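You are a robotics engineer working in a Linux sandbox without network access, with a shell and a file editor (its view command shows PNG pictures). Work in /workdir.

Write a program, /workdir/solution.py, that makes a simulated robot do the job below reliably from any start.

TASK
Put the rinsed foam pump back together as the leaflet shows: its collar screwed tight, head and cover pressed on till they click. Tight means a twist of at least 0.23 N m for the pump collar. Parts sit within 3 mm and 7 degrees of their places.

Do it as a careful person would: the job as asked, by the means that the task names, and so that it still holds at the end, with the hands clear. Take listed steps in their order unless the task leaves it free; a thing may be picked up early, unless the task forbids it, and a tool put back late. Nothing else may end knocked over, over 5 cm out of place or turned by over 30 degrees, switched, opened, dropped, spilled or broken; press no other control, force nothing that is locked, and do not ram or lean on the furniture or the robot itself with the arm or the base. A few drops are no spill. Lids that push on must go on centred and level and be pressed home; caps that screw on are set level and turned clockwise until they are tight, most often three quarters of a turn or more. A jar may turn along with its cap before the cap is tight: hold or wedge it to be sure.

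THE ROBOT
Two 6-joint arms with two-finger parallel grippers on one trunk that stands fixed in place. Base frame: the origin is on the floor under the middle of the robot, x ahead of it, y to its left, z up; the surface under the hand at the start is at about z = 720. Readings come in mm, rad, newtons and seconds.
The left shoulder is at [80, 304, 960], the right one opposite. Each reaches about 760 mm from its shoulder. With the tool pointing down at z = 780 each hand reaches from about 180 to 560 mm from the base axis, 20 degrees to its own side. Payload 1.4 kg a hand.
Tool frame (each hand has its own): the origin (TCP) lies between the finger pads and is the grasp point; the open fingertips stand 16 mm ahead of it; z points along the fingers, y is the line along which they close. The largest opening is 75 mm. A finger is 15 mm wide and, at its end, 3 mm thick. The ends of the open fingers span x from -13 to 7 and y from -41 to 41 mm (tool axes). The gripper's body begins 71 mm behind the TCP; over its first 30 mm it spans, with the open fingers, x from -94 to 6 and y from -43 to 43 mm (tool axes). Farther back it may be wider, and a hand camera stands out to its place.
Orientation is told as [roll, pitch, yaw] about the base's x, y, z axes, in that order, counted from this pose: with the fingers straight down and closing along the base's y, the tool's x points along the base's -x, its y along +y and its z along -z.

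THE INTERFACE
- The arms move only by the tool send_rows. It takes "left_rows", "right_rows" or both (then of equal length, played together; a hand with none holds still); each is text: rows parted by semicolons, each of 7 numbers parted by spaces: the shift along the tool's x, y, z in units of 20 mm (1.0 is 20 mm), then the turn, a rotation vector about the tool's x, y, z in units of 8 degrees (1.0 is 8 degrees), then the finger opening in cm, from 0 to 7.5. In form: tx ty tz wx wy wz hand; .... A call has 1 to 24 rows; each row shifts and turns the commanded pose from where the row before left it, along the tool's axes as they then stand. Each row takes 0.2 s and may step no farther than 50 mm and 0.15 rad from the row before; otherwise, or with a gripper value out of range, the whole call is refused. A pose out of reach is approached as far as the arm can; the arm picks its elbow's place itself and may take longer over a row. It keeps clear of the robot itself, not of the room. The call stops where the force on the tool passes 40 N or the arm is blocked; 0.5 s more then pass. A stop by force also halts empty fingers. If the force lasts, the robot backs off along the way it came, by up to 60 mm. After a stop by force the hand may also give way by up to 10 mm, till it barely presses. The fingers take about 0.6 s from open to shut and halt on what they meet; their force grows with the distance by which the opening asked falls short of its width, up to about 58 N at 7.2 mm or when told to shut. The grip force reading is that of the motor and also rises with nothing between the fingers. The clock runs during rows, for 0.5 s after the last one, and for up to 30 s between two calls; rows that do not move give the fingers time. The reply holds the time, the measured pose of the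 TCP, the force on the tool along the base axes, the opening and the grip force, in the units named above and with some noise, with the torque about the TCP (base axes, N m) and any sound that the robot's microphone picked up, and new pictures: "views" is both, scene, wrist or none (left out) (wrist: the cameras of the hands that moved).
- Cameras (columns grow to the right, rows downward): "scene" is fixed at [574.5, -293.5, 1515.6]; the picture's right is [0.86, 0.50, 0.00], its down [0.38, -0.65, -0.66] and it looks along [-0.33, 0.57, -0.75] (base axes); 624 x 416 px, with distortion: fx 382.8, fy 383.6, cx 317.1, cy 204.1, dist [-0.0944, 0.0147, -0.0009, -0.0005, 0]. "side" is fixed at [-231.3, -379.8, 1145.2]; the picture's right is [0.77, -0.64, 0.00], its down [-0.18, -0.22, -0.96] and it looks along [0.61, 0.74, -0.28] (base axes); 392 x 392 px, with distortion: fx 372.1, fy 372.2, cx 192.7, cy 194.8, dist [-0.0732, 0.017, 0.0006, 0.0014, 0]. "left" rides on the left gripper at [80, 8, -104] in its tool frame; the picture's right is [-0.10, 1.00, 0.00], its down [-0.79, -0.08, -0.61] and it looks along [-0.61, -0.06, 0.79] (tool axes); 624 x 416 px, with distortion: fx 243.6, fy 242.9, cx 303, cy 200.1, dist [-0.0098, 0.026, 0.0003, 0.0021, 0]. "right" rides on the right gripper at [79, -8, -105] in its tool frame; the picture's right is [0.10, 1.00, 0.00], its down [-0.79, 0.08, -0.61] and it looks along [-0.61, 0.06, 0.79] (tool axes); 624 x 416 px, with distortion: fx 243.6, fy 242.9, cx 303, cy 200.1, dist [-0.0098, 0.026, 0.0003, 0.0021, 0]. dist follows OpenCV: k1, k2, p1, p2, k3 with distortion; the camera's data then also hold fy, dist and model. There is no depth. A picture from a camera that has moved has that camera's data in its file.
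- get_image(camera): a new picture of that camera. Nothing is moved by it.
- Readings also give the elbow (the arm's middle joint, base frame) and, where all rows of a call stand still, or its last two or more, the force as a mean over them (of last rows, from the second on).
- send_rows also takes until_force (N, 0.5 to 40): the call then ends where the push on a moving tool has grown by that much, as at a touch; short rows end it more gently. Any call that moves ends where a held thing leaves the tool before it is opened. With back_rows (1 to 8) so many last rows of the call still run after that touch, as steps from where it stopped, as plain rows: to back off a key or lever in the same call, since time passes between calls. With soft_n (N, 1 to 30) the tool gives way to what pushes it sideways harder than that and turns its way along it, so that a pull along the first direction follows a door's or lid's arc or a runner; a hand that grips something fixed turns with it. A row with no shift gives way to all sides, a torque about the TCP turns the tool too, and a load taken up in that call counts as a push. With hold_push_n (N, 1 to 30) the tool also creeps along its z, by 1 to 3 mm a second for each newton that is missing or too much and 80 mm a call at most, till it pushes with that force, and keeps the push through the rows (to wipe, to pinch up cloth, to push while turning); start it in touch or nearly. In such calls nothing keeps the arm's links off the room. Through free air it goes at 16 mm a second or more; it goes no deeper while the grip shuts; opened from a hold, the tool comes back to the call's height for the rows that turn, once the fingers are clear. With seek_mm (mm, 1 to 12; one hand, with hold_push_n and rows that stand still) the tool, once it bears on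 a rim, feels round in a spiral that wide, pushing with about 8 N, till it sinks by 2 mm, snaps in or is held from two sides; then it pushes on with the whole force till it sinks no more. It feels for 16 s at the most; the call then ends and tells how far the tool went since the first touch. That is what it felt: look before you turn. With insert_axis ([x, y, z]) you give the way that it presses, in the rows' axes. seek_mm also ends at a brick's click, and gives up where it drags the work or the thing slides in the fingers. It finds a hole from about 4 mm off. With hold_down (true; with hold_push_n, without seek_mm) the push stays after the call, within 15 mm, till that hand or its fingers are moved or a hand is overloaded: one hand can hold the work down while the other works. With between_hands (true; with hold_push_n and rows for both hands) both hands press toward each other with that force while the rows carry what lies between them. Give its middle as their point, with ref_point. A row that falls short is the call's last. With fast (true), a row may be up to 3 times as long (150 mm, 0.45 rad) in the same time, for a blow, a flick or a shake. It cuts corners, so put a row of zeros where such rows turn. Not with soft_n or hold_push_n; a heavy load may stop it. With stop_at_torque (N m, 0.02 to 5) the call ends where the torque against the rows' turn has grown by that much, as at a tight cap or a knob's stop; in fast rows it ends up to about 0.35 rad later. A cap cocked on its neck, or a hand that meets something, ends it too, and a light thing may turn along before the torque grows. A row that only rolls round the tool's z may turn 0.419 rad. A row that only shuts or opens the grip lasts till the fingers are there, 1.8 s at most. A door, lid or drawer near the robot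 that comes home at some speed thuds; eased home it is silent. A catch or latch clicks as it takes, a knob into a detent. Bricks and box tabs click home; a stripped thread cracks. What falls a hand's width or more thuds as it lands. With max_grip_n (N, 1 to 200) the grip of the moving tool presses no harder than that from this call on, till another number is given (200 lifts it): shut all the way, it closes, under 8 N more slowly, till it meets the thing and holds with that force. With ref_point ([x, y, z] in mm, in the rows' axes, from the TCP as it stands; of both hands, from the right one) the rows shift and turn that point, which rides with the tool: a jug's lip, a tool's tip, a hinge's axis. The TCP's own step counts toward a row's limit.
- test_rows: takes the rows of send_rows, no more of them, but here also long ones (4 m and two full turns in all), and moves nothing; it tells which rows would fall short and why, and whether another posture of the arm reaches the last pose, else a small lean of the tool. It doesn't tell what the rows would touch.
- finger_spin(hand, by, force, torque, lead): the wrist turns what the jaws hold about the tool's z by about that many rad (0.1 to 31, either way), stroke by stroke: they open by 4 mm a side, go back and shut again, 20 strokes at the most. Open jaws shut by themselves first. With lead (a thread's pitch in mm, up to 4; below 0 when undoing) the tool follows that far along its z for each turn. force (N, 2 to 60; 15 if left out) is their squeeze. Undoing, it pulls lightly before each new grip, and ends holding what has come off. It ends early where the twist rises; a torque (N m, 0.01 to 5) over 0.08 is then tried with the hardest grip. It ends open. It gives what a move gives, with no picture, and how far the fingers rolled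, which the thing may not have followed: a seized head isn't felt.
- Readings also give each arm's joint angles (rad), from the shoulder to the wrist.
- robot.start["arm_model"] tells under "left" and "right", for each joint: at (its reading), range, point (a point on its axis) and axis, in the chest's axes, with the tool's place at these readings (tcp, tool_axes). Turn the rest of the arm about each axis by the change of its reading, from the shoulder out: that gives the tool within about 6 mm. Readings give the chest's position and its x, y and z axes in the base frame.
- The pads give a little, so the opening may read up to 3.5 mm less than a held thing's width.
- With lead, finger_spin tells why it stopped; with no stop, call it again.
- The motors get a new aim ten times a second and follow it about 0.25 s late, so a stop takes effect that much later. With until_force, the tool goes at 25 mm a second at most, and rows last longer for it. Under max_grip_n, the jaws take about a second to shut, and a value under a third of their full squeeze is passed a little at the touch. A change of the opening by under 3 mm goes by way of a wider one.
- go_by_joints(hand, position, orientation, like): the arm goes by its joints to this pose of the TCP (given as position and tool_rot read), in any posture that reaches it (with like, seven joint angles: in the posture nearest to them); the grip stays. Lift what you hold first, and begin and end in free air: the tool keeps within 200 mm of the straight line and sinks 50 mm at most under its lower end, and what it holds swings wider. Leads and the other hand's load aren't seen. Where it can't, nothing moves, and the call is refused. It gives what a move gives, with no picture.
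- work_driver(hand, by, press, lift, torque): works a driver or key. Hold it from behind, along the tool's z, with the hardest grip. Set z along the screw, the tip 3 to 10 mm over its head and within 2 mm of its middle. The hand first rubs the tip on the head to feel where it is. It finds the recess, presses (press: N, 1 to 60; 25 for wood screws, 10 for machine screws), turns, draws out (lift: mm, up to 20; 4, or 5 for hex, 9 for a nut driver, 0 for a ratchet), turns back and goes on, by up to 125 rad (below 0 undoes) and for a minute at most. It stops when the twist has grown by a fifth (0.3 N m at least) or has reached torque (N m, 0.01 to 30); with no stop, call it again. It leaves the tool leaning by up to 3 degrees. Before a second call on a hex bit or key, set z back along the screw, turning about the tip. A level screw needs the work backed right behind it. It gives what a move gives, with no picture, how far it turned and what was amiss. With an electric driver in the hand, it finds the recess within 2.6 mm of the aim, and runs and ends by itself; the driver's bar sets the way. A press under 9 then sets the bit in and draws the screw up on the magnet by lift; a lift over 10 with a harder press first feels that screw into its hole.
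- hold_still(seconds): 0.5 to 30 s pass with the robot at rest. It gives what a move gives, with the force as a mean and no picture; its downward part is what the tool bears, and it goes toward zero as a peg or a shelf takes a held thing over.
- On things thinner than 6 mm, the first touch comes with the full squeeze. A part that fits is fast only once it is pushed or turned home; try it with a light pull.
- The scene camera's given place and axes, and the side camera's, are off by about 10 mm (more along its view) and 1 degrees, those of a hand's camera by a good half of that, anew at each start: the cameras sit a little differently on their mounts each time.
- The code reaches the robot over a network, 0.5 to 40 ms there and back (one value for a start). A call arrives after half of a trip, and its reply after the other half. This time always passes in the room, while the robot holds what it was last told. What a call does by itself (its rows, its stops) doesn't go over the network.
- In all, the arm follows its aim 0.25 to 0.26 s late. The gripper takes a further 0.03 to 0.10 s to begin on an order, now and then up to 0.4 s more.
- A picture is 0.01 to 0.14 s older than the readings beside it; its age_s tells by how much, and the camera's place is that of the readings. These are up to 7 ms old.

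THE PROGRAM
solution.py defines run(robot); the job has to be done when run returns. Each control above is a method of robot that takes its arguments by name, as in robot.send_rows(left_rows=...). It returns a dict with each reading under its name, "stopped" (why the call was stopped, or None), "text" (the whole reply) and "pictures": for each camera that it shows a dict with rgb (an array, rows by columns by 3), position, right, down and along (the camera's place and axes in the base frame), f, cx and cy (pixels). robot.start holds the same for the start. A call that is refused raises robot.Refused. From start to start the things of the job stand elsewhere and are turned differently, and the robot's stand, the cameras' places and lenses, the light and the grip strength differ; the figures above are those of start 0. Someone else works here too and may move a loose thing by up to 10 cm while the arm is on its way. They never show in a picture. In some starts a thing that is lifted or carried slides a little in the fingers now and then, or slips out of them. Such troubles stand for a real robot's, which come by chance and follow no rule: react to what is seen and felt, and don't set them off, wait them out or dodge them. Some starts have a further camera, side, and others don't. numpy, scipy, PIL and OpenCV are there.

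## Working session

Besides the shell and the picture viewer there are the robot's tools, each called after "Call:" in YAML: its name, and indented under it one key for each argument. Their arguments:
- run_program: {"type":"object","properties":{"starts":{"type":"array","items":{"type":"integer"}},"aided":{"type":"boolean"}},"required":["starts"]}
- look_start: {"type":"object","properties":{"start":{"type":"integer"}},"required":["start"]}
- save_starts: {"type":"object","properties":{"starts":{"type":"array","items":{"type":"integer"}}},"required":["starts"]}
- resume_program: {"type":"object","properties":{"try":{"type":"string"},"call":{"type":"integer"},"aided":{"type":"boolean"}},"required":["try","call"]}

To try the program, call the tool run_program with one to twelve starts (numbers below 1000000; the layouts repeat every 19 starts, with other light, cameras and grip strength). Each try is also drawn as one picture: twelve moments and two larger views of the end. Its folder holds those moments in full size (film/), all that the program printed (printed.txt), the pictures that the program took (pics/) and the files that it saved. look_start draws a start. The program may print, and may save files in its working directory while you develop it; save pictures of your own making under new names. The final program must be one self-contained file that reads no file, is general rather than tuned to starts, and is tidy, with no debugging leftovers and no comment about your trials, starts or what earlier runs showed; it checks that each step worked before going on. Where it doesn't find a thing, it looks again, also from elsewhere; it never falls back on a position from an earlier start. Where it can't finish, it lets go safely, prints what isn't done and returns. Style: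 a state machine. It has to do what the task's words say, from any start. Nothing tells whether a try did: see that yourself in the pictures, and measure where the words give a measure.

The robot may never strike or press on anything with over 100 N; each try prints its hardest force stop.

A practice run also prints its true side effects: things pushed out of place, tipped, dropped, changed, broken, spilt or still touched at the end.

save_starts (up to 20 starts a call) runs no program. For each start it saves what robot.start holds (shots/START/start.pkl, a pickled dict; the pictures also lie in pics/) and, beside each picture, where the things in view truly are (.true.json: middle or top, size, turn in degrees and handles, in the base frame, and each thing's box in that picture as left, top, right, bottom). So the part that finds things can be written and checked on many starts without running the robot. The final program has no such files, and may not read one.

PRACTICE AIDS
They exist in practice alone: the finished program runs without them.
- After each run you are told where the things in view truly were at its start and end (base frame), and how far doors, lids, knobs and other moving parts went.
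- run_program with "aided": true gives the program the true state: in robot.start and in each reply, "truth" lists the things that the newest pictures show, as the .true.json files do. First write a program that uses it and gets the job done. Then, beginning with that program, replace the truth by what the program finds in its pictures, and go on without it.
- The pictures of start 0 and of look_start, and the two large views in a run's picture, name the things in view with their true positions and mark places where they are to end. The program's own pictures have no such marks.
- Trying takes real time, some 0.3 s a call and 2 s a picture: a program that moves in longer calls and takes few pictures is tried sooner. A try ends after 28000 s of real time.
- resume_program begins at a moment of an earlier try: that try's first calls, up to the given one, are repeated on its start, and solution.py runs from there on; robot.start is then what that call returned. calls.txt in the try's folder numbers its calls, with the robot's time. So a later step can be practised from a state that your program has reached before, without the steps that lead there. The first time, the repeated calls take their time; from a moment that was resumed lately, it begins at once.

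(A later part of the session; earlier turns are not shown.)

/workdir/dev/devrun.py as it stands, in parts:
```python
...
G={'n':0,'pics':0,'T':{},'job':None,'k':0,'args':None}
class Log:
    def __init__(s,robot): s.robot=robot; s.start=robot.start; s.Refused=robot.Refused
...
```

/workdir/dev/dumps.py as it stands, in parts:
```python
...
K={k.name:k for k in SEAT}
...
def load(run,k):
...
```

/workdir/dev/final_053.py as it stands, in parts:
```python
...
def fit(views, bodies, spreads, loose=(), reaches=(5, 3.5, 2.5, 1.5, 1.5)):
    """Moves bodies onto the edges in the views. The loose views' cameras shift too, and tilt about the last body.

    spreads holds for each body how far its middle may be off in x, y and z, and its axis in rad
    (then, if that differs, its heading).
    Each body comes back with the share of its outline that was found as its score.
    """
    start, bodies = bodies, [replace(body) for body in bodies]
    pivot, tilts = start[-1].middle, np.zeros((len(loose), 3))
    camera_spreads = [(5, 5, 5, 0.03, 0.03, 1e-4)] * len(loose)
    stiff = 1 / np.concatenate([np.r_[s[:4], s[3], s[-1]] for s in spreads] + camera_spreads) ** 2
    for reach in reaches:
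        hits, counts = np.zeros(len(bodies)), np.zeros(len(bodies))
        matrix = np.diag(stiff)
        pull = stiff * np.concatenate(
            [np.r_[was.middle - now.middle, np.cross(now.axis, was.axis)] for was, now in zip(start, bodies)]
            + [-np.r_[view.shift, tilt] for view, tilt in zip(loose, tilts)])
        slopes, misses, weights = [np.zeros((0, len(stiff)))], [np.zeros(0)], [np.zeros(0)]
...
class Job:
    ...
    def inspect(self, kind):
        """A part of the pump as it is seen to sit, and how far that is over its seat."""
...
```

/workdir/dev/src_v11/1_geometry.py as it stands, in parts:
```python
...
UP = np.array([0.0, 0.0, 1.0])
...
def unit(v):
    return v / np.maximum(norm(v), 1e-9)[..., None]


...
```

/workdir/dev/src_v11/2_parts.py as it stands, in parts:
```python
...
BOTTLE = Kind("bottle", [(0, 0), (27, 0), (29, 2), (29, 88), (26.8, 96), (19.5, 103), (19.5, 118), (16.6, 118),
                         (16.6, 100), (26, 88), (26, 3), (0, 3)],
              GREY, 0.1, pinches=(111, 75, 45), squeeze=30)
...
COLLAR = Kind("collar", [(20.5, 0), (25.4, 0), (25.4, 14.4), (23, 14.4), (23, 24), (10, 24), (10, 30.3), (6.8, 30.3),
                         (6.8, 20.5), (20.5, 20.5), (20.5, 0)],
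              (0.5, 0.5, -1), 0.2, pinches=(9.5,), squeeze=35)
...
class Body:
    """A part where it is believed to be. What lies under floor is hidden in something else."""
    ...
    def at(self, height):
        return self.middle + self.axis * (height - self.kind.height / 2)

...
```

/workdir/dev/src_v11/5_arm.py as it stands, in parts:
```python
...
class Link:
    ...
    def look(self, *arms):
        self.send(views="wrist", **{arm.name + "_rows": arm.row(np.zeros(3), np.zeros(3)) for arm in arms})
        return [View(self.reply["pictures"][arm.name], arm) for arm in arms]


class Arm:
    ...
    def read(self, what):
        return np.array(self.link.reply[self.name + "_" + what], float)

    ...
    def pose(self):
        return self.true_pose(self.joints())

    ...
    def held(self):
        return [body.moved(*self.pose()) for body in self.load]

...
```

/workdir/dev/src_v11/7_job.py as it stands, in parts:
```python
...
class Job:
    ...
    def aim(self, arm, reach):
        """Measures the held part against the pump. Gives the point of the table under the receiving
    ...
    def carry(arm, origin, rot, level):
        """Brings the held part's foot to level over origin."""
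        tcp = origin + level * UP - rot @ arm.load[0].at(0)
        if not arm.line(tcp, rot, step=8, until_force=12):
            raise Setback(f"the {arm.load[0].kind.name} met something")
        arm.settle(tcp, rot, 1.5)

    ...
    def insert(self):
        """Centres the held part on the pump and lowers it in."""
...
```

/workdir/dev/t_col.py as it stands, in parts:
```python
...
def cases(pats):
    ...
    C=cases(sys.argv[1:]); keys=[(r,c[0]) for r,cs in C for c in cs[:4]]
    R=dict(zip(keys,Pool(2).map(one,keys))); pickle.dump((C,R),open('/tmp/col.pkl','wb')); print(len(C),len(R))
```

```bash
cd /workdir/dev; cat > e1.py <<'E'
from dumps import *
C,R=pickle.load(open('/tmp/col.pkl','rb'))
def body(r,n): m,a,s=r['b'][n]; return Body(K[n],m,a,score=s)
rows=[]
for run,cs in C:
    g=[i for i,c in enumerate(cs) if c[1]]
    if not g or g[0]==0 or g[0]>3: continue
    h,r=R[run,cs[g[0]-1][0]],R[run,cs[g[0]][0]]
    if not h or not r or 'piston' not in r['b']: continue
    c,p=body(r,'collar'),body(r,'piston')
    u=unit((c.middle-r['own'])*[1,1,0]); w=np.cross(UP,u); v=unit((c.middle-r['side'])*[1,1,0]); sg=np.sign(v@w); F=np.array([u,w*sg])
    T=r['T']; 
    Td=F@(np.subtract((T.get('piston') or T.get('barrel'))['centre'],T['collar']['centre'])-(p.middle-c.middle)) if 'collar' in T else np.full(2,np.nan)
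    Th=h['T']; ch,ph=body(h,'collar'),body(h,'piston')
    Tdh=F@(np.subtract((Th.get('piston') or Th.get('barrel'))['centre'],Th['collar']['centre'])-(ph.middle-ch.middle)) if 'collar' in Th else np.full(2,np.nan)
    rel=lambda x,a,b:F@(body(x,a).middle-body(x,b).middle)
    tip=lambda x:F@((body(x,'piston').at(47.2)-body(x,'collar').at(20.5))+x['tcp'])
    print(run[:3],run[9:].rjust(3),r['hand'][0],''.join(c[1][0] for c in cs if c[1]).ljust(6),cs[g[0]][2].ljust(12),'ang%4.0f'%np.degrees(np.arctan2(v@w,v@u)),'err',Td,'hov',Tdh,'Tt',T.get('collar',{}).get('tilt'),'ax',np.degrees(F@c.axis),'ot',np.degrees(F@np.cross(r['otilt'],UP)),np.degrees(F@np.cross(h['otilt'],UP)),'p-b',rel(r,'piston','barrel'),rel(h,'piston','barrel'),'drift',tip(r)-tip(h))
    rows.append(np.r_[cs[g[0]][1]=='caught',Td,Tdh,np.degrees(F@np.cross(r['otilt'],UP)),tip(r)-tip(h),rel(r,'piston','barrel')])
A=np.array(rows); np.set_printoptions(precision=2)
for s in (0,1): print(s,(A[:,0]==s).sum(),np.nanmean(A[A[:,0]==s],0),np.nanstd(A[A[:,0]==s],0))
A=A[~np.isnan(A).any(1)]; print(np.corrcoef(A.T))
E
python3 e1.py
```

```text
043  58 l cco    6.2/10.2/7   ang  79 err [1.3 0.5] hov [1.1 0.1] Tt 2 ax [0.1 0.5] ot [-0.3 -0.4] [-0.4 -0.5] p-b [0.5 0.4] [0.5 0.2] drift [-0.9 -0.8]
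043  59 l o      4.1/-1.1/6   ang  87 err [-0.2  0.4] hov [0.3 0.9] Tt 1 ax [-0.5  0.7] ot [-1.2 -1.2] [-0.9 -0.9] p-b [0.1 0.6] [ 0.1 -0.4] drift [-0.2  0.1]
043  60 l o      5.4/-0.1/7   ang  94 err [ 0.5 -0.6] hov [-0.2 -0.7] Tt 0 ax [-0.2  0.5] ot [-1.1 -0.7] [-0.9 -0.5] p-b [-0.5  0.1] [-0.5 -0. ] drift [0.3 0.4]
043  61 l o      5.8/-0.1/5   ang -55 err [-0.2 -0.4] hov [-1.  -0.4] Tt 1 ax [-0.7  0.1] ot [-0.8  0.4] [1.6 0.3] p-b [0.3 0.3] [0.4 0.5] drift [-0.7  0.4]
043  62 l co     4.6/11.9/5   ang 115 err [ 0.2 -0.6] hov [0.3 0.1] Tt 2 ax [ 0.1 -1.4] ot [-0.3 -1.2] [ 0.1 -1.1] p-b [-0.1 -0.1] [-0.1 -0. ] drift [0.3 0. ]
043  63 l ccco   0.1/-0.5/4   ang  79 err [0.3 0.9] hov [-0.   0.7] Tt 1 ax [-0.2  0.1] ot [-0.6  0.2] [-0.7  0.3] p-b [-0.5  0.5] [-0.6 -0.4] drift [ 0.3 -0.9]
043  67 l o      6.8/5.3/5    ang 110 err [ 0.4 -0.7] hov [ 0.6 -0.2] Tt 0 ax [ 0.4 -0.4] ot [-0.8 -0.8] [-0.8 -0.6] p-b [0.1 0.1] [ 0.4 -0.4] drift [-0.5  2.3]
044 128 l o      9.5/12.0/7   ang  88 err [0.6 0.1] hov [ 0.8 -0.8] Tt 1 ax [-0.3  0.5] ot [-1.  -0.1] [-1.  -0.2] p-b [-0.5  0.3] [-0.3  0.5] drift [-0.4 -1.6]
044  64 l co     0.8/-1.6/7   ang  75 err [0.7 0.6] hov [0.7 0.4] Tt 3 ax [-0.1 -0.6] ot [-0.8 -0.3] [-0.8 -0.2] p-b [-0.  -0.2] [-0.  -0.6] drift [0.3 0.3]
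044  65 l o      0.3/-1.5/-0  ang -65 err [1.2 1.4] hov [1.  2.1] Tt 1 ax [1.5 0.6] ot [ 1.3 -0.2] [ 1.3 -0.1] p-b [ 0.  -0.3] [-0.2 -0.6] drift [-1.6  0.2]
044  68 l o      5.8/-0.4/4   ang  94 err [0.5 0.4] hov [0.3 0.3] Tt 1 ax [1.  0.2] ot [-0.4 -0. ] [-0.8  0. ] p-b [0.5 0.2] [ 0.4 -0.4] drift [-1.  -0.3]
044  69 l o      4.6/-1.2/7   ang  96 err [-0.2  1. ] hov [-0.   0.8] Tt 1 ax [-0.5  0.1] ot [-1.4  0.3] [-1.4  0.1] p-b [0.2 0.3] [ 0.3 -0.8] drift [-0.3 -1.2]
044  70 l o      5.5/-0.2/7   ang  89 err [0.8 0.8] hov [ 0.4 -0.1] Tt 2 ax [-1.6  0.7] ot [-1.7 -0.2] [-1.6 -0.3] p-b [ 0.4 -0.3] [ 0.4 -0.2] drift [-0.6 -1. ]
044  81 l o      3.5/-1.2/7   ang 115 err [-0.2 -0.6] hov [ 0.3 -0.3] Tt 1 ax [ 1.6 -1.2] ot [-0.2 -1.1] [ 0.9 -0.1] p-b [-0.  -0.6] [ 0.1 -0.5] drift [0.4 0.9]
045  66 l o      5.1/-0.7/5   ang  81 err [-0.1  0. ] hov [ 0.6 -0.3] Tt 3 ax [-1.1 -1.1] ot [-0.6 -0.9] [-0.6 -0.8] p-b [-0.5  0.2] [-0.5  0.5] drift [ 0.7 -1.4]
045  72 l o      4.9/-0.1/4   ang  83 err [-0.5  0.2] hov [-0.3  0.7] Tt 2 ax [-0.4 -0.3] ot [-0.2 -0.6] [-0.2 -0.5] p-b [ 0.1 -0.3] [-0.  -0.6] drift [0.6 0.2]
045  73 l o      5.5/-1.4/4   ang  80 err [0.3 0.8] hov [0.6 0.9] Tt 2 ax [-0.5  0.1] ot [-0.6  0.2] [-0.5  0.2] p-b [-0.  0.] [-0.1 -0.1] drift [ 0.2 -0.4]
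045  74 l o      9.5/11.9/8   ang 100 err [ 0.8 -1.1] hov [ 0.3 -0.9] Tt 1 ax [0.7 0.7] ot [-2.2 -0.2] [-2.2 -0.1] p-b [-0.2  0.2] [-0.3 -0. ] drift [-0.4  1.7]
045  74 l cccccc 1.4/7.6/14   ang  76 err [14.   2.8] hov [11.  -0.4] Tt 11 ax [-2.4  6.4] ot [0.5 1.1] [-1.3  0.5] p-b [ 0.7 -0.7] [0.  1.1] drift [-6.7 -4.2]
045  74 l cccccc 0.6/8.4/16   ang  77 err [16.6  1.6] hov [17.3  1.2] Tt 34 ax [-0.2 -1.3] ot [-1.2  0.7] [-1.4  0.7] p-b [ 0.1 -0.3] [-0.1  0.4] drift [-0.3 -0.6]
045  75 l o      7.6/11.0/5   ang  62 err [0.6 0.6] hov [1.7 1.7] Tt 1 ax [-0.7  0.9] ot [-0.2  0.2] [ 0.9 -0.2] p-b [0.6 0.5] [ 0.4 -0. ] drift [-0.   1.5]
046  39 l o      4.4/-1.4/5   ang  79 err [-0.4 -0.7] hov [-0.3 -0.7] Tt 1 ax [-0.1  0.6] ot [-0.5 -0.1] [-0.3 -0.2] p-b [0.3 0.5] [ 0.2 -0.1] drift [ 0.3 -0.7]
046  41 l co     1.5/-2.2/9   ang  79 err [0.9 1.2] hov [0.8 1.2] Tt 2 ax [-0.1  0.2] ot [-1.2 -0. ] [-1.4 -0.2] p-b [-0.  -0.4] [-0.1 -0.5] drift [ 0.7 -0.3]
046  45 l o      5.0/-1.0/5   ang  99 err [-0.1 -1.2] hov [0.6 0.1] Tt 1 ax [-0.6 -0.3] ot [ 0.3 -1.1] [ 0.7 -0.7] p-b [-0.1 -0. ] [-0.4 -0.6] drift [0.5 0.1]
046  74 l o      4.3/-1.1/6   ang 100 err [ 0.4 -0.3] hov [-0.2 -0.2] Tt 1 ax [ 0.4 -0.5] ot [-1.7 -0.2] [-1.7 -0.1] p-b [-0.4 -0.1] [-0.3 -0.2] drift [-0.2  1. ]
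046  76 l cccco  1.8/-0.7/3   ang  81 err [0.7 4.1] hov [0.1 2.9] Tt 1 ax [1.3 0.6] ot [-1.1  0. ] [1.3 0.5] p-b [ 0.2 -0.2] [ 0.3 -0.1] drift [-1.4 -2.4]
046  77 l co     6.0/10.3/4   ang  84 err [ 0.7 -0.6] hov [0.5 0.4] Tt 1 ax [0.3 0.2] ot [-0.5 -0.1] [-0.5  0. ] p-b [0.3 0.5] [ 0.1 -0.2] drift [-0.4 -0.1]
046  78 l o      0.2/-1.5/1   ang  89 err [ 1.6 -0.4] hov [1.1 0.3] Tt 1 ax [ 0.4 -0.1] ot [-0.7 -0.9] [-0.7 -0.8] p-b [0.5 0.2] [ 0.5 -0.9] drift [-0.2  0.8]
051 100 l o      3.3/-0.8/9   ang 116 err [ 0.1 -0.4] hov [1.4 0.2] Tt 1 ax [-1.1 -0.3] ot [ 0.4 -0.9] [ 1.  -0.1] p-b [0.  0.2] [0.  0.4] drift [1.  0.7]
051 101 l ccco   8.5/11.7/6   ang -69 err [1.1 0.9] hov [1.1 0.7] Tt 1 ax [ 0.1 -0.2] ot [-0.3 -0.7] [-0.3 -0.8] p-b [0.4 0.3] [0.1 0.2] drift [-0.4  0.1]
051 102 l cco    7.7/11.0/6   ang  85 err [0.5 1.2] hov [-0.4  1.3] Tt 1 ax [0.6 0.7] ot [-1.4 -0.4] [-1.4 -0.4] p-b [0.2 0.1] [ 0.3 -1. ] drift [0.6 0.3]
051 103 l o      6.2/0.8/3    ang  62 err [0.9 0.9] hov [1.3 0.4] Tt 2 ax [ 0. -1.] ot [-1.6  0.1] [-1.6  0.1] p-b [-0.2 -0.2] [-0.3 -0.4] drift [-0.4 -0.4]
051 104 l cco    2.2/-1.2/5   ang 100 err [0.7 0.5] hov [1.  1.7] Tt 1 ax [ 0.3 -1. ] ot [-0.  -0.8] [-0.3 -0.7] p-b [-0.4 -0.1] [-0.3 -1. ] drift [0.5 0.7]
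051 105 l o      5.8/4.5/4    ang  88 err [0.5 0.7] hov [1.1 0.3] Tt 1 ax [-0.8 -0.3] ot [-1.1 -0.3] [-0.8 -0.2] p-b [ 0.3 -0.2] [0.4 0.6] drift [0.6 0.6]
051 106 l o      5.9/-1.0/5   ang 105 err [0.8 0.3] hov [0.7 0.5] Tt 1 ax [ 0.1 -0.6] ot [-0.5 -0.9] [-0.7 -0.8] p-b [-0.3  0.3] [-0.6 -0.3] drift [-0.4 -0.3]
051  95 l co     9.7/12.0/7   ang  96 err [ 0.3 -0.4] hov [ 0.3 -0.5] Tt 1 ax [ 0.3 -0.1] ot [ 0.3 -1.2] [ 0.5 -1.1] p-b [0.3 0.3] [0.4 0.2] drift [ 1.1 -0.6]
051  96 l o      4.4/-0.2/6   ang  89 err [0.4 0.1] hov [0.3 0.7] Tt 0 ax [0.3 0.3] ot [-0.5 -0.7] [-0.6 -0.7] p-b [-0.3  0.5] [-0.3 -0.4] drift [-0.3  0.1]
051  97 l o      7.7/3.5/5    ang  82 err [1.1 1. ] hov [1.2 0.3] Tt 1 ax [ 0.7 -0.2] ot [-0.5 -0.9] [-0.6 -0.9] p-b [ 0.7 -0.5] [ 0.4 -0.8] drift [-0.2  0.3]
051  98 l o      5.4/4.3/5    ang  95 err [0.4 0.4] hov [0.9 0.4] Tt 1 ax [0.2 0.6] ot [-1.7 -0.4] [-1.6 -0.3] p-b [0.3 0.1] [ 0.2 -0.1] drift [-0.2  0.9]
051  99 l o      5.2/0.2/4    ang -59 err [-0.5 -1.5] hov [-0.6 -1.4] Tt 2 ax [-1.1 -0.8] ot [-0.5 -0.1] [1.2 1.2] p-b [0.2 0.5] [0.2 0.7] drift [-0.1  0.5]
052 107 l o      1.1/-1.4/3   ang  95 err [ 0.9 -0.3] hov [ 1.2 -1. ] Tt 0 ax [0.2 0.4] ot [-1.1  0.3] [-1.1  0.3] p-b [-0.2  0.3] [-0.1  0.4] drift [-0.5 -0.9]
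052 108 l o      3.9/-0.2/8   ang  76 err [0.3 0.5] hov [0.7 0.4] Tt 3 ax [ 0.9 -0.1] ot [-1.3  0.4] [-1.5  0.3] p-b [-0.2  0.3] [-0.2 -0. ] drift [-1.2 -0.1]
052 110 l ccco   7.6/11.1/3   ang  78 err [0.8 0.7] hov [0.7 1. ] Tt 1 ax [ 0.7 -0.5] ot [ 0.7 -0.4] [ 0.6 -0.4] p-b [-0.5  0.1] [-0.6 -0.5] drift [ 0.2 -0.1]
052 110 l cco    7.9/11.2/5   ang  76 err [1.  0.5] hov [0.6 1.2] Tt 2 ax [ 0.2 -0.5] ot [ 0.4 -0.5] [ 0.5 -0.3] p-b [-0.1  0.2] [-0.2 -0.5] drift [0.6 0.2]
052 111 l o      1.6/-1.7/3   ang  76 err [0.2 0.9] hov [1.1 1. ] Tt 1 ax [0.4 0.3] ot [-0.7  0.2] [-0.6  0.1] p-b [-0.4  0.3] [-0.6 -0.5] drift [0.3 0.2]
052 112 l o      6.0/4.9/5    ang  75 err [-0.1 -1.1] hov [-0.3 -0.9] Tt 1 ax [-0.1 -0.2] ot [-2.   0.4] [-1.7  0.5] p-b [ 0.4 -0.2] [ 0.4 -0.2] drift [0.1 1. ]
052 113 l cccco  1.3/-1.6/5   ang  68 err [0.3 3. ] hov [0.4 0.4] Tt 0 ax [0.8 1.2] ot [-1.   1.5] [-1.2  0.1] p-b [ 0.  -0.5] [0.3 0.1] drift [-1.3 -2.1]
052 113 l o      0.0/-2.3/0   ang  76 err [ 0.5 -0.2] hov [0.6 0.1] Tt 2 ax [0.2 1.3] ot [-1.6  0.5] [-2.   0.4] p-b [0.7 0.2] [ 0.5 -0.7] drift [-0.8  0.3]
052 115 l o      3.9/-0.5/6   ang  85 err [-0.2 -0.5] hov [-0.2  0.5] Tt 0 ax [0.6 0.4] ot [-0.5 -0.5] [-0.6 -0.5] p-b [ 0.2 -0.2] [ 0.3 -0.6] drift [-0.2 -0.1]
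052 116 l o      0.1/-1.7/-0  ang  65 err [ 0.7 -0.6] hov [ 1.8 -0.7] Tt 2 ax [ 0.2 -0.2] ot [-1.   0.2] [-0.9  0.2] p-b [0.2 0.2] [-0.2  0.2] drift [-0.5 -0.9]
052 117 l o      4.3/-1.1/5   ang  78 err [1.  0.7] hov [1.1 0.6] Tt 2 ax [0.2 0.4] ot [-0.7 -0.5] [-0.8 -0.5] p-b [ 0.4 -0.1] [ 0.2 -0.6] drift [-0.2  0.4]
052 136 l o      4.5/-1.0/6   ang  91 err [0.8 0.6] hov [0.9 0.3] Tt 0 ax [0.2 0.3] ot [-1.3 -0.7] [-1.2 -0.6] p-b [ 0.2 -0.3] [ 0.4 -0.5] drift [-0.1 -0.2]
052 140 l o      5.2/4.4/6    ang  85 err [-0.1  0.8] hov [1.3 1.2] Tt 1 ax [ 0.1 -0.4] ot [-1.3 -0.4] [-1.4 -0.3] p-b [-0.1 -0.1] [-0.4 -0.5] drift [-0.6 -0.3]
052 147 l o      5.5/0.1/8    ang  85 err [-0.   1.3] hov [0.3 0.2] Tt 1 ax [0.  0.8] ot [-0.4 -0.7] [-0.2 -0.6] p-b [-0.5  0.2] [-0.2  0.2] drift [ 0.5 -1. ]
055 219 l cccccc 7.7/11.1/6   ang  80 err [ 1.1 -0.3] hov [ 0.7 -0.5] Tt 1 ax [-0.  -0.1] ot [-1.2 -0.1] [-1.1  0. ] p-b [-0.3  0.4] [-0.3  0.4] drift [-0.6  0.4]
055 222 l o      3.1/-0.7/7   ang  89 err [ 1.  -0.5] hov [ 0.5 -0.5] Tt 0 ax [0.1 0.6] ot [-1.9 -0.2] [-1.9 -0.2] p-b [0.1 0.1] [ 0.2 -0.1] drift [-0.9 -0.3]
0 39 [ 0.    0.37  0.08  0.56  0.15 -0.86 -0.31 -0.19  0.1   0.06  0.08] [0.   0.51 0.73 0.63 0.74 0.7  0.48 0.54 0.84 0.34 0.29]
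1 17 [ 1.    2.42  0.98  2.13  0.69 -0.47 -0.15 -0.43 -0.59  0.04  0.  ] [0.   4.73 1.26 4.55 0.84 0.66 0.72 1.71 1.21 0.34 0.35]
[[ 1.    0.34  0.41  0.27  0.3   0.25  0.13 -0.11 -0.31 -0.03 -0.12]
 [ 0.34  1.    0.37  0.97  0.07  0.09  0.38 -0.56 -0.39  0.19 -0.35]
 [ 0.41  0.37  1.    0.34  0.66  0.08  0.4  -0.42 -0.6   0.09 -0.42]
 [ 0.27  0.97  0.34  1.    0.11  0.08  0.34 -0.44 -0.33  0.15 -0.32]
 [ 0.3   0.07  0.66  0.11  1.    0.25 -0.01  0.04 -0.04  0.01 -0.16]
 [ 0.25  0.09  0.08  0.08  0.25  1.   -0.28 -0.06 -0.13 -0.03 -0.02]
 [ 0.13  0.38  0.4   0.34 -0.01 -0.28  1.   -0.52 -0.43  0.16 -0.13]
 [-0.11 -0.56 -0.42 -0.44  0.04 -0.06 -0.52  1.    0.55 -0.34  0.27]
 [-0.31 -0.39 -0.6  -0.33 -0.04 -0.13 -0.43  0.55  1.    0.01  0.21]
 [-0.03  0.19  0.09  0.15  0.01 -0.03  0.16 -0.34  0.01  1.   -0.15]
 [-0.12 -0.35 -0.42 -0.32 -0.16 -0.02 -0.13  0.27  0.21 -0.15  1.  ]]
```

```bash
cd /workdir/dev; ls; grep -l -i resume *.py; head -5 ../runs/055_start219/calls.txt; sed -n 484,512p ../runs/055_start219/calls.txt | cut -c1-200; sed -n 1,60p src/5_arm.py; cat > e1.py <<'E'
import pickle
for k in (80,81,82,83,87,88,89,90,91,92): print(k,pickle.load(open('/workdir/runs/055_start219/ov/%03d_.pkl'%k,'rb'))['call'])
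E
python3 e1.py; grep -n "class Room" -A14 src/4_room.py
```

```text
E.pkl
__pycache__
arm.py
base.py
both.sh
build.sh
cache.py
crop.py
devrun.py
drops.py
dumps.py
e1.py
e2.py
ed.py
ends.py
errfit.py
errfit2.py
errs.pkl
errs.py
exp_hold.py
fallback_042.py
final.py
final_053.py
fing.pkl
fingers.py
lg.sh
lint.py
logrobot.py
mont.py
ov.py
phys.py
pics.py
pump.py
pump_old.py
reach.py
show.py
src
src_v1
src_v10
src_v11
src_v2
src_v3
src_v4
src_v5
src_v6
src_v7
src_v8
src_v9
surveys
t1.py
t_al.py
t_body.py
t_body2.py
t_cage.py
t_caught.py
t_cmp.py
t_col.py
t_cov.py
t_dry.py
t_dry2.py
t_fine.py
t_fine2.py
t_fine3.py
t_flip.py
t_grip.py
t_head.py
t_hold.py
t_holder.py
t_hunt.py
t_loc.py
t_look.py
t_mc.py
t_mem.py
t_neck.py
t_ortho.py
t_pale.py
t_pick.py
t_plan.py
t_rot.py
t_scene.py
t_spr.py
t_spr2.py
t_study.py
t_survey.py
t_sv.py
t_sv2.py
t_tilt.py
t_tint.py
t_top.py
t_v.py
truth.py
vis.py
wrapper.py
wrapper_forced.py
1 1.5 s send_rows
2 2.6 s send_rows
3 3.6 s send_rows
4 4.7 s send_rows
5 5.4 s send_rows
484 954.3 s send_rows
485 955.0 s send_rows
486 955.8 s send_rows
487 956.5 s send_rows
488 957.3 s send_rows
489 958.0 s send_rows
490 958.7 s send_rows
491 959.5 s send_rows
492 960.2 s send_rows
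493 961.2 s send_rows
494 962.1 s send_rows
495 962.8 s send_rows
496 964.8 s send_rows
497 965.7 s send_rows
498 966.4 s send_rows
499 967.2 s send_rows
500 967.9 s send_rows
501 970.2 s send_rows
502 971.0 s send_rows
503 971.8 s send_rows
504 972.7 s send_rows
505 973.4 s send_rows
506 974.1 s send_rows
507 974.9 s send_rows
508 975.6 s send_rows
509 976.4 s send_rows
510 977.9 s send_rows
511 979.0 s send_rows
512 979.7 s send_rows
# ---------------------------------------------------------------- the arms

class Link:
    """The robot and its latest reply."""

    def __init__(self, robot):
        self.robot, self.reply, self.snaps = robot, robot.start, 0

    def send(self, **arguments):
        try:
            self.reply = self.robot.send_rows(**arguments)
        except self.robot.Refused as refusal:
            raise Setback(f"a motion was refused: {refusal}") from None
        self.snaps += any(line.startswith("heard") and ("snap" in line or "click" in line)
                          for line in self.reply["text"].splitlines())

    def look(self, *arms):
        self.send(views="wrist", **{arm.name + "_rows": arm.row(np.zeros(3), np.zeros(3)) for arm in arms})
        return [View(self.reply["pictures"][arm.name], arm) for arm in arms]


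class Arm:
    """One arm: its readings, its calibration, what it holds (in tool axes) and its motions."""

    def __init__(self, link, room, name):
        self.link, self.room, self.name = link, room, name
        self.side = 1 if name == "left" else -1
        self.base = np.array(link.reply["chest position"]) + [60, 300 * self.side, 0]
        self.parked = self.base + [200, 20 * self.side, 40], facing(0.1 * self.side)
        self.other, self.load, self.held_gap, self.barred, self.trail = None, [], 0.0, [], []
        self.error, self.offset = np.zeros(15), np.zeros(3)
        self.opening = min(75.0, self.gap)
        picture = link.reply["pictures"][name]
        tcp, rot = self.reading()
        axes = np.array([picture["right"], picture["down"], picture["along"]]).T
        self.eye, self.eye_axes = find_mount(picture, rot.T @ (picture["position"] - tcp), rot.T @ axes,
                                             self.side, self.gap)

    def read(self, what):
        return np.array(self.link.reply[self.name + "_" + what], float)

    @property
    def gap(self):
        return max(float(self.read("finger_gap")), 0.0)

    def reading(self):
        return self.read("position"), Rotation.from_euler("xyz", self.read("tool_rot")).as_matrix() @ DOWN

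    def joints(self):
        return inverse(self.base, *self.reading())

    def true_pose(self, q, error=None):
        error = self.error if error is None else error
        tcp, rot, _ = forward(self.base, q + joint_error(error, q))
        return tcp + error[9:12] + rot @ error[12:], rot

    def pose(self):
        return self.true_pose(self.joints())

    def solve(self, tcp, rot):
80 473
81 475
82 500
83 514
87 571
88 583
89 587
90 591
91 592
92 599
8:class Room:
9-    """The parts on the table, and named lists of boxes for all else that the arms must keep clear of.
10-
11-    While a part is missing, the table counts as higher by clutter, the height of that part. Each
12-    time that a part is not where it seemed to be, it is noted in missed with that place.
13-    """
14-
15-    def __init__(self, chest):
16-        self.parts, self.clutter, self.missed = {}, 0.0, []
17-        self.blocks = {"robot": [block(chest, np.eye(3), low, high) for low, high in (
18-            ((-300, -430, -400), (167, 430, -88)), ((-300, -75, -90), (-10, 75, 900)),
19-            ((0, 240, -90), (122, 360, 40)), ((0, -360, -90), (122, -240, 40)))]}
20-
21-    def distance(self, points, without=()):
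22-        """From each point to the nearest thing, up to 90 mm."""
```

```bash
cd /workdir/dev; cat > resume.py <<'E'
"""Dev only: rebuilds the job from a dump, to go on in resume_program."""
import devrun,dumps,pump; from devrun import *
def restore(robot,run,k,aim=None):
    job,d=dumps.load(run,k); G['job']=job; G['T']=d['T']; os.makedirs('ov',exist_ok=True)
    job.on_bottle=[BOTTLE]; job.surveyed=True; job.unchecked=job.twisted=job.tight=False; job.goal=job.hold=None; job.sights=[]; job.jams=job.presses=0
    out=job.aim(job.hand,*aim) if aim else None
    job.link.robot=Log(robot); job.link.reply=robot.start
    for a in job.arms: a.opening=0 if a.load else min(75.,a.gap); a.held_gap=a.gap if a.load else 0
    return job,d,out
def truth(job,tag=''):
    job.link.look(*job.arms); a=job.hand
    print(tag,a.pose()[0],a.read('ft_force'),{n:(t['centre'],t['tilt']) for n,t in G['T'].items() if n in('piston','collar','barrel','bottle')})
E
cat > ../solution.py <<'E'
import sys; sys.path.insert(0,'/workdir/dev')
from resume import *
def run(robot):
    job,d,(origin,rot)=restore(robot,'055_start219',81,(4,)); arm=job.hand
    truth(job,'jam')
    for level in (127,130,133,138,144,151):
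        job.carry(arm,origin,rot,level); truth(job,level)
E
cat > e2.py <<'E'
from t_col import *; import t_col
C=cases(['04[3-9]','05?']); keys=[]
for run,cs in C:
    g=[c for c in cs if c[1]]
    if g and not (run=='045_start74' and g[0][1]=='caught'): keys.append((run,g[0][0]))
P0=COLLAR.profile.copy()
def body(r,n): m,a,s=r['b'][n]; return Body(K[n],m,a,score=s)
for dr in map(float,sys.argv[1:]):
    P=P0.copy(); P[1:7,0]+=dr; COLLAR.__init__('collar',P,(0.5,0.5,-1),0.2,pinches=(9.5,),squeeze=35)
    with Pool(2) as pool: R=pool.map(one,keys)
    E=[]
    for r in R:
        if not r or 'collar' not in r['T']: continue
        c,p=body(r,'collar'),body(r,'piston'); T=r['T']
        u=unit((c.middle-r['own'])*[1,1,0]); w=np.cross(UP,u); v=unit((c.middle-r['side'])*[1,1,0]); F=np.array([u,w*np.sign(v@w),UP])
        E.append(np.r_[F@(np.subtract((T.get('piston') or T.get('barrel'))['centre'],T['collar']['centre'])*[1,1,0]-(p.middle-c.middle)*[1,1,0]+UP*(T['collar']['centre'][2]-c.middle[2]-844+p.middle[2])),c.score,p.score,np.degrees(F@np.cross(r['otilt'],UP))[:2],np.degrees(F@np.cross(r['stilt'],UP))[:2]])
    np.set_printoptions(precision=2); print(dr,np.median(E,0),np.mean(E,0),np.std(E,0),flush=True)
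E
python3 e2.py 0 -0.15 -0.3
```

```text
0.0 [ 0.5   0.37  1.15  0.91  0.82 -0.75 -0.29 -0.22 -0.22] [ 0.46  0.28  1.05  0.89  0.79 -0.76 -0.31 -0.25 -0.29] [0.49 0.96 0.66 0.06 0.09 0.7  0.53 0.45 0.65]
-0.15 [ 0.39  0.31  1.16  0.91  0.83 -0.7  -0.29 -0.27 -0.14] [ 0.35  0.26  1.05  0.9   0.8  -0.68 -0.31 -0.3  -0.19] [0.49 0.98 0.64 0.05 0.09 0.67 0.53 0.45 0.62]
-0.3 [ 0.3   0.28  1.1   0.91  0.82 -0.64 -0.29 -0.32 -0.08] [ 0.22  0.23  1.03  0.89  0.79 -0.6  -0.32 -0.33 -0.11] [0.5  1.   0.59 0.05 0.09 0.66 0.51 0.46 0.63]
```

Call:
resume_program:
  try: "055_start219"
  call: 495
  aided: true

```text
start 219: the program ran to its end; ended at 977 s after 16 calls; force stops 0; side effects: pump collar is still touched; picture: runs/056_start219/film.png
truly, at the start (base frame, mm): pump bottle middle [584.0, -51.0, 779.0], turned 134.0 degrees; pump barrel middle [464.0, 211.0, 732.0], turned 149.0 degrees; pump spring middle [254.0, 305.0, 727.0], turned 94.0 degrees; valve pin middle [340.0, 318.0, 748.0], turned -90.0 degrees; pump piston middle [405.0, 460.0, 743.0], turned 52.0 degrees; foam mesh middle [421.0, 224.0, 730.0], turned 170.0 degrees; pump collar middle [322.0, 138.0, 735.0], turned 121.0 degrees; pump head middle [503.0, 11.0, 734.0], turned -92.0 degrees; pump cover middle [401.0, 85.0, 747.0], turned -93.0 degrees; filter housing middle [355.0, -145.0, 785.0], turned -90.0 degrees; parts holder middle [385.0, 318.0, 762.0], turned -90.0 degrees; filter housing middle [443.0, -145.0, 785.0], turned -90.0 degrees; drip grid middle [277.0, -200.0, 733.0], turned -90.0 degrees; sediment cartridge middle [355.0, -240.0, 777.0], turned -90.0 degrees; filter housing middle [531.0, -145.0, 785.0], turned -90.0 degrees; carbon cartridge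 middle [443.0, -240.0, 777.0], turned -90.0 degrees
truly, at the end (base frame, mm): pump bottle middle [286.0, 12.0, 779.0], turned 95.0 degrees; pump barrel middle [286.0, 11.0, 789.0], turned -107.0 degrees; pump spring middle [286.0, 11.0, 800.0], turned 112.0 degrees; pump piston middle [286.0, 11.0, 844.0], turned 83.0 degrees; foam mesh middle [377.0, 257.0, 726.0], turned 72.0 degrees; pump collar middle [286.0, 11.0, 888.0], turned 150.0 degrees; pump head middle [503.0, 11.0, 734.0], turned -92.0 degrees; pump cover middle [401.0, 85.0, 747.0], turned -93.0 degrees; filter housing middle [355.0, -145.0, 785.0], turned -90.0 degrees; filter housing middle [443.0, -145.0, 785.0], turned -90.0 degrees; drip grid middle [277.0, -200.0, 733.0], turned -90.0 degrees; sediment cartridge middle [355.0, -240.0, 777.0], turned -90.0 degrees; filter housing middle [531.0, -145.0, 785.0], turned -90.0 degrees; carbon cartridge middle [443.0, -240.0, 777.0], turned -90.0 degrees; seal ring middle [295.0, -352.0, 734.0], turned -90.0 degrees; parts holder middle [385.0, 318.0, 762.0], turned -90.0 degrees
  000_cmp_collar m1.3/0.7/1.9/0.7 foot150.3 d[0.9 0.3] tilt0.1 lift2.5 bot0.78 bar0.83 pis0.86 col0.85 T foot152 d[2. 0.] tilt1
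jam [282.1   7.6 861.1] [-0.6  1.8  0.2] {'bottle': ([286.0, 12.0, 779.0], 0), 'barrel': ([286.0, 11.0, 789.0], 0), 'piston': ([286.0, 11.0, 844.0], 0), 'collar': ([285.0, 11.0, 860.0], 1)}
127 [282.5   7.1 864.6] [ 0.2 -0.5 -0.1] {'bottle': ([286.0, 12.0, 779.0], 0), 'barrel': ([286.0, 11.0, 789.0], 0), 'piston': ([286.0, 11.0, 844.0], 0), 'collar': ([286.0, 11.0, 863.0], 2)}
130 [282.8   7.6 866.6] [ 0.7 -0.8 -0.1] {'bottle': ([286.0, 12.0, 779.0], 0), 'barrel': ([286.0, 11.0, 789.0], 0), 'piston': ([286.0, 11.0, 844.0], 0), 'collar': ([286.0, 11.0, 865.0], 1)}
133 [282.    8.3 870.6] [-0.2  0.2 -1.2] {'bottle': ([286.0, 12.0, 779.0], 0), 'barrel': ([286.0, 11.0, 789.0], 0), 'piston': ([286.0, 11.0, 844.0], 0), 'collar': ([285.0, 12.0, 869.0], 1)}
138 [283.1   6.8 876.4] [ 0.1 -0.7 -0.5] {'bottle': ([286.0, 12.0, 779.0], 0), 'barrel': ([286.0, 11.0, 789.0], 0), 'piston': ([286.0, 11.0, 844.0], 0), 'collar': ([286.0, 10.0, 875.0], 1)}
144 [282.2   6.8 881.1] [ 0.3  0.  -0.2] {'bottle': ([286.0, 12.0, 779.0], 0), 'barrel': ([286.0, 11.0, 789.0], 0), 'piston': ([286.0, 11.0, 844.0], 0), 'collar': ([286.0, 11.0, 879.0], 2)}
151 [283.    6.9 889. ] [-0.9  0.5 -1.3] {'bottle': ([286.0, 12.0, 779.0], 0), 'barrel': ([286.0, 11.0, 789.0], 0), 'piston': ([286.0, 11.0, 844.0], 0), 'collar': ([286.0, 11.0, 888.0], 2)}
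```

```bash
cd /workdir/dev; cat > ../solution.py <<'E'
import sys; sys.path.insert(0,'/workdir/dev')
from resume import *
def run(robot):
    job,d,(origin,rot)=restore(robot,'055_start219',81,(4,)); arm=job.hand
    print(arm.pose()[0],arm.read('ft_force'),arm.held()[0].at(0)-origin)
    job.carry(arm,origin,rot,151.2); truth(job,'up')
E
```

```text
(no output)
```

Call:
resume_program:
  try: "055_start219"
  call: 495
  aided: true

```text
start 219: the program ran to its end; ended at 968 s after 4 calls; force stops 0; side effects: pump collar is still touched; picture: runs/057_start219/film.png
truly, at the start (base frame, mm): pump bottle middle [584.0, -51.0, 779.0], turned 134.0 degrees; pump barrel middle [464.0, 211.0, 732.0], turned 149.0 degrees; pump spring middle [254.0, 305.0, 727.0], turned 94.0 degrees; valve pin middle [340.0, 318.0, 748.0], turned -90.0 degrees; pump piston middle [405.0, 460.0, 743.0], turned 52.0 degrees; foam mesh middle [421.0, 224.0, 730.0], turned 170.0 degrees; pump collar middle [322.0, 138.0, 735.0], turned 121.0 degrees; pump head middle [503.0, 11.0, 734.0], turned -92.0 degrees; pump cover middle [401.0, 85.0, 747.0], turned -93.0 degrees; filter housing middle [355.0, -145.0, 785.0], turned -90.0 degrees; parts holder middle [385.0, 318.0, 762.0], turned -90.0 degrees; filter housing middle [443.0, -145.0, 785.0], turned -90.0 degrees; drip grid middle [277.0, -200.0, 733.0], turned -90.0 degrees; sediment cartridge middle [355.0, -240.0, 777.0], turned -90.0 degrees; filter housing middle [531.0, -145.0, 785.0], turned -90.0 degrees; carbon cartridge middle [443.0, -240.0, 777.0], turned -90.0 degrees
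truly, at the end (base frame, mm): pump bottle middle [286.0, 12.0, 779.0], turned 95.0 degrees; pump barrel middle [286.0, 11.0, 789.0], turned -107.0 degrees; pump piston middle [286.0, 11.0, 844.0], turned 84.0 degrees; foam mesh middle [377.0, 257.0, 726.0], turned 72.0 degrees; pump collar middle [286.0, 11.0, 888.0], turned 150.0 degrees; pump head middle [503.0, 11.0, 734.0], turned -92.0 degrees; pump cover middle [401.0, 85.0, 747.0], turned -93.0 degrees; filter housing middle [355.0, -145.0, 785.0], turned -90.0 degrees; filter housing middle [443.0, -145.0, 785.0], turned -90.0 degrees; drip grid middle [277.0, -200.0, 733.0], turned -90.0 degrees; sediment cartridge middle [355.0, -240.0, 777.0], turned -90.0 degrees; filter housing middle [531.0, -145.0, 785.0], turned -90.0 degrees; carbon cartridge middle [443.0, -240.0, 777.0], turned -90.0 degrees; seal ring middle [295.0, -352.0, 734.0], turned -90.0 degrees; parts holder middle [385.0, 318.0, 762.0], turned -90.0 degrees; ceramic cartridge middle [531.0, -240.0, 777.0], turned -90.0 degrees
  000_cmp_collar m1.3/0.7/1.9/0.7 foot150.3 d[0.9 0.3] tilt0.1 lift2.5 bot0.78 bar0.83 pis0.86 col0.85 T foot152 d[2. 0.] tilt1
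[282.1   7.6 861.3] [-1.7  0.7 -0.2] [ -0.4   0.4 123.6]
up [283.    6.7 889.4] [1.4 0.2 0.4] {'bottle': ([286.0, 12.0, 779.0], 0), 'barrel': ([286.0, 11.0, 789.0], 0), 'piston': ([286.0, 11.0, 844.0], 0), 'collar': ([286.0, 11.0, 888.0], 2)}
```

Call:
resume_program:
  try: "055_start219"
  call: 496
  aided: true

```text
start 219: the program ran to its end; ended at 968 s after 3 calls; force stops 0; side effects: pump collar is still touched; picture: runs/058_start219/film.png
truly, at the start (base frame, mm): pump bottle middle [584.0, -51.0, 779.0], turned 134.0 degrees; pump barrel middle [464.0, 211.0, 732.0], turned 149.0 degrees; pump spring middle [254.0, 305.0, 727.0], turned 94.0 degrees; valve pin middle [340.0, 318.0, 748.0], turned -90.0 degrees; pump piston middle [405.0, 460.0, 743.0], turned 52.0 degrees; foam mesh middle [421.0, 224.0, 730.0], turned 170.0 degrees; pump collar middle [322.0, 138.0, 735.0], turned 121.0 degrees; pump head middle [503.0, 11.0, 734.0], turned -92.0 degrees; pump cover middle [401.0, 85.0, 747.0], turned -93.0 degrees; filter housing middle [355.0, -145.0, 785.0], turned -90.0 degrees; parts holder middle [385.0, 318.0, 762.0], turned -90.0 degrees; filter housing middle [443.0, -145.0, 785.0], turned -90.0 degrees; drip grid middle [277.0, -200.0, 733.0], turned -90.0 degrees; sediment cartridge middle [355.0, -240.0, 777.0], turned -90.0 degrees; filter housing middle [531.0, -145.0, 785.0], turned -90.0 degrees; carbon cartridge middle [443.0, -240.0, 777.0], turned -90.0 degrees
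truly, at the end (base frame, mm): pump bottle middle [286.0, 12.0, 779.0], turned 95.0 degrees; pump barrel middle [286.0, 11.0, 789.0], turned -107.0 degrees; pump piston middle [286.0, 11.0, 844.0], turned 84.0 degrees; foam mesh middle [377.0, 257.0, 726.0], turned 72.0 degrees; pump collar middle [285.0, 11.0, 888.0], turned 151.0 degrees; pump head middle [503.0, 11.0, 734.0], turned -92.0 degrees; pump cover middle [401.0, 85.0, 747.0], turned -93.0 degrees; filter housing middle [355.0, -145.0, 785.0], turned -90.0 degrees; filter housing middle [443.0, -145.0, 785.0], turned -90.0 degrees; drip grid middle [277.0, -200.0, 733.0], turned -90.0 degrees; sediment cartridge middle [355.0, -240.0, 777.0], turned -90.0 degrees; filter housing middle [531.0, -145.0, 785.0], turned -90.0 degrees; carbon cartridge middle [443.0, -240.0, 777.0], turned -90.0 degrees; seal ring middle [295.0, -352.0, 734.0], turned -90.0 degrees; parts holder middle [385.0, 318.0, 762.0], turned -90.0 degrees; ceramic cartridge middle [531.0, -240.0, 777.0], turned -90.0 degrees
  000_cmp_collar m1.3/0.7/1.9/0.7 foot150.3 d[0.9 0.3] tilt0.1 lift2.5 bot0.78 bar0.83 pis0.86 col0.85 T foot152 d[2. 0.] tilt1
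[281.8   9.1 881.1] [ 0.  -1.1 -1.3] [ -0.9   2.1 143.4]
up [282.5   6.5 889.4] [ 1.1 -1.3 -0.2] {'bottle': ([286.0, 12.0, 779.0], 0), 'barrel': ([286.0, 11.0, 789.0], 0), 'piston': ([286.0, 11.0, 844.0], 0), 'collar': ([285.0, 11.0, 888.0], 2)}
```

```bash
cd /workdir/dev; cat > ../solution.py <<'E'
import sys; sys.path.insert(0,'/workdir/dev')
from resume import *
def run(robot):
    job,d,(origin,rot)=restore(robot,'055_start219',81,(4,)); arm=job.hand
    print(arm.pose()[0],arm.read('ft_force'),arm.held()[0].at(0)-origin, arm.read('position'),pickle.load(open('/workdir/runs/055_start219/ov/082_.pkl','rb'))['reply']['left_position'])
    truth(job,'up')
E
```

```text
(no output)
```

Call:
resume_program:
  try: "055_start219"
  call: 500
  aided: true

```text
start 219: the program ran to its end; ended at 970 s after 1 calls; force stops 0; side effects: pump collar is still touched; picture: runs/059_start219/film.png
truly, at the start (base frame, mm): pump bottle middle [584.0, -51.0, 779.0], turned 134.0 degrees; pump barrel middle [464.0, 211.0, 732.0], turned 149.0 degrees; pump spring middle [254.0, 305.0, 727.0], turned 94.0 degrees; valve pin middle [340.0, 318.0, 748.0], turned -90.0 degrees; pump piston middle [405.0, 460.0, 743.0], turned 52.0 degrees; foam mesh middle [421.0, 224.0, 730.0], turned 170.0 degrees; pump collar middle [322.0, 138.0, 735.0], turned 121.0 degrees; pump head middle [503.0, 11.0, 734.0], turned -92.0 degrees; pump cover middle [401.0, 85.0, 747.0], turned -93.0 degrees; filter housing middle [355.0, -145.0, 785.0], turned -90.0 degrees; parts holder middle [385.0, 318.0, 762.0], turned -90.0 degrees; filter housing middle [443.0, -145.0, 785.0], turned -90.0 degrees; drip grid middle [277.0, -200.0, 733.0], turned -90.0 degrees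; sediment cartridge middle [355.0, -240.0, 777.0], turned -90.0 degrees; filter housing middle [531.0, -145.0, 785.0], turned -90.0 degrees; carbon cartridge middle [443.0, -240.0, 777.0], turned -90.0 degrees
truly, at the end (base frame, mm): pump bottle middle [286.0, 12.0, 779.0], turned 95.0 degrees; pump barrel middle [286.0, 11.0, 789.0], turned -107.0 degrees; pump piston middle [281.0, 10.0, 863.0], turned 81.0 degrees; foam mesh middle [377.0, 257.0, 726.0], turned 72.0 degrees; pump collar middle [285.0, 10.0, 889.0], turned 150.0 degrees; pump head middle [503.0, 11.0, 734.0], turned -92.0 degrees; pump cover middle [401.0, 85.0, 747.0], turned -93.0 degrees; filter housing middle [355.0, -145.0, 785.0], turned -90.0 degrees; filter housing middle [443.0, -145.0, 785.0], turned -90.0 degrees; drip grid middle [277.0, -200.0, 733.0], turned -90.0 degrees; sediment cartridge middle [355.0, -240.0, 777.0], turned -90.0 degrees; filter housing middle [531.0, -145.0, 785.0], turned -90.0 degrees; carbon cartridge middle [443.0, -240.0, 777.0], turned -90.0 degrees; seal ring middle [295.0, -352.0, 734.0], turned -90.0 degrees; parts holder middle [385.0, 318.0, 762.0], turned -90.0 degrees; ceramic cartridge middle [531.0, -240.0, 777.0], turned -90.0 degrees
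  000_cmp_collar m1.3/0.7/1.9/0.7 foot150.3 d[0.9 0.3] tilt0.1 lift2.5 bot0.78 bar0.83 pis0.86 col0.85 T foot152 d[2. 0.] tilt1
[282.2   6.1 890.2] [-0.7  0.  -0.5] [ -0.1  -1.1 152.5] [283.1   8.2 891.8] [283.1, 8.4, 891.8]
up [282.2   6.1 890.2] [0.1 1.  1.4] {'bottle': ([286.0, 12.0, 779.0], 0), 'barrel': ([286.0, 11.0, 789.0], 0), 'piston': ([281.0, 10.0, 863.0], 15), 'collar': ([285.0, 10.0, 889.0], 2)}
```

```bash
cd /workdir/dev; cp final_053.py ../solution.py; cat > e2.py <<'E'
from t_col import *; import t_col,inspect
C=cases(['04[3-9]','05[1-5]']); keys=[]; caught=[]
for run,cs in C:
    g=[c for c in cs if c[1]]
    if g and not (run=='045_start74' and g[0][1]=='caught'): keys.append((run,g[0][0])); caught.append(g[0][1]=='caught')
def body(r,n): m,a,s=r['b'][n]; return Body(K[n],m,a,score=s)
S=inspect.getsource(pump.fit)
for var in sys.argv[1:]:
    exec(S.replace('0.03, 0.03, 1e-4','%s, %s, 1e-4'%(var,var)),pump.__dict__)
    with Pool(2) as pool: R=pool.map(one,keys)
    E=[]
    for r,cg in zip(R,caught):
        if not r or 'collar' not in r['T']: continue
        c,p=body(r,'collar'),body(r,'piston'); T=r['T']
        u=unit((c.middle-r['own'])*[1,1,0]); w=np.cross(UP,u); v=unit((c.middle-r['side'])*[1,1,0]); F=np.array([u,w*np.sign(v@w),UP])
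        err=lambda n,x:F@(np.subtract(T[n]['centre'],T['collar']['centre'])-(x.middle-c.middle)) if n in T else np.full(3,np.nan)
        E.append(np.r_[err('piston',p),err('barrel',body(r,'barrel'))[:2],err('bottle',body(r,'bottle'))[:2],c.score,p.score,np.degrees(F@np.cross(r['otilt'],UP))[:2],np.degrees(F@np.cross(r['stilt'],UP))[:2]])
    E=np.array(E); np.set_printoptions(precision=2); m=np.nanmedian(E,0); print(var,'\n med',m,'\n mean',np.nanmean(E,0),'\n mad',1.25*np.nanmean(abs(E-m),0),flush=True)
E
python3 e2.py 0.03 0.002 0.0005
```

```text
0.03 
 med [ 0.5   0.37 -1.15  0.43  0.32  0.75  0.05  0.91  0.82 -0.75 -0.29 -0.22 -0.22] 
 mean [ 0.46  0.28 -1.04  0.45  0.32  0.75  0.07  0.89  0.79 -0.76 -0.31 -0.25 -0.29] 
 mad [0.5  0.89 0.68 0.49 0.66 0.55 0.56 0.05 0.08 0.69 0.53 0.43 0.64]
0.002 
 med [ 0.76  0.7  -0.81  0.74  0.63  1.45  0.73  0.87  0.82 -0.04 -0.02 -0.   -0.  ] 
 mean [ 0.79  0.63 -0.89  0.81  0.55  1.49  0.63  0.83  0.78 -0.04 -0.02  0.    0.  ] 
 mad [0.64 0.92 0.81 0.67 0.7  0.94 0.86 0.09 0.08 0.05 0.05 0.03 0.01]
0.0005 
 med [ 0.74  0.7  -0.8   0.7   0.6   1.46  0.79  0.87  0.82 -0.   -0.    0.   -0.  ] 
 mean [ 0.8   0.64 -0.88  0.82  0.55  1.52  0.66  0.83  0.79 -0.   -0.    0.   -0.  ] 
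 mad [0.66 0.94 0.84 0.68 0.71 1.01 0.9  0.1  0.08 0.   0.   0.   0.  ]
```

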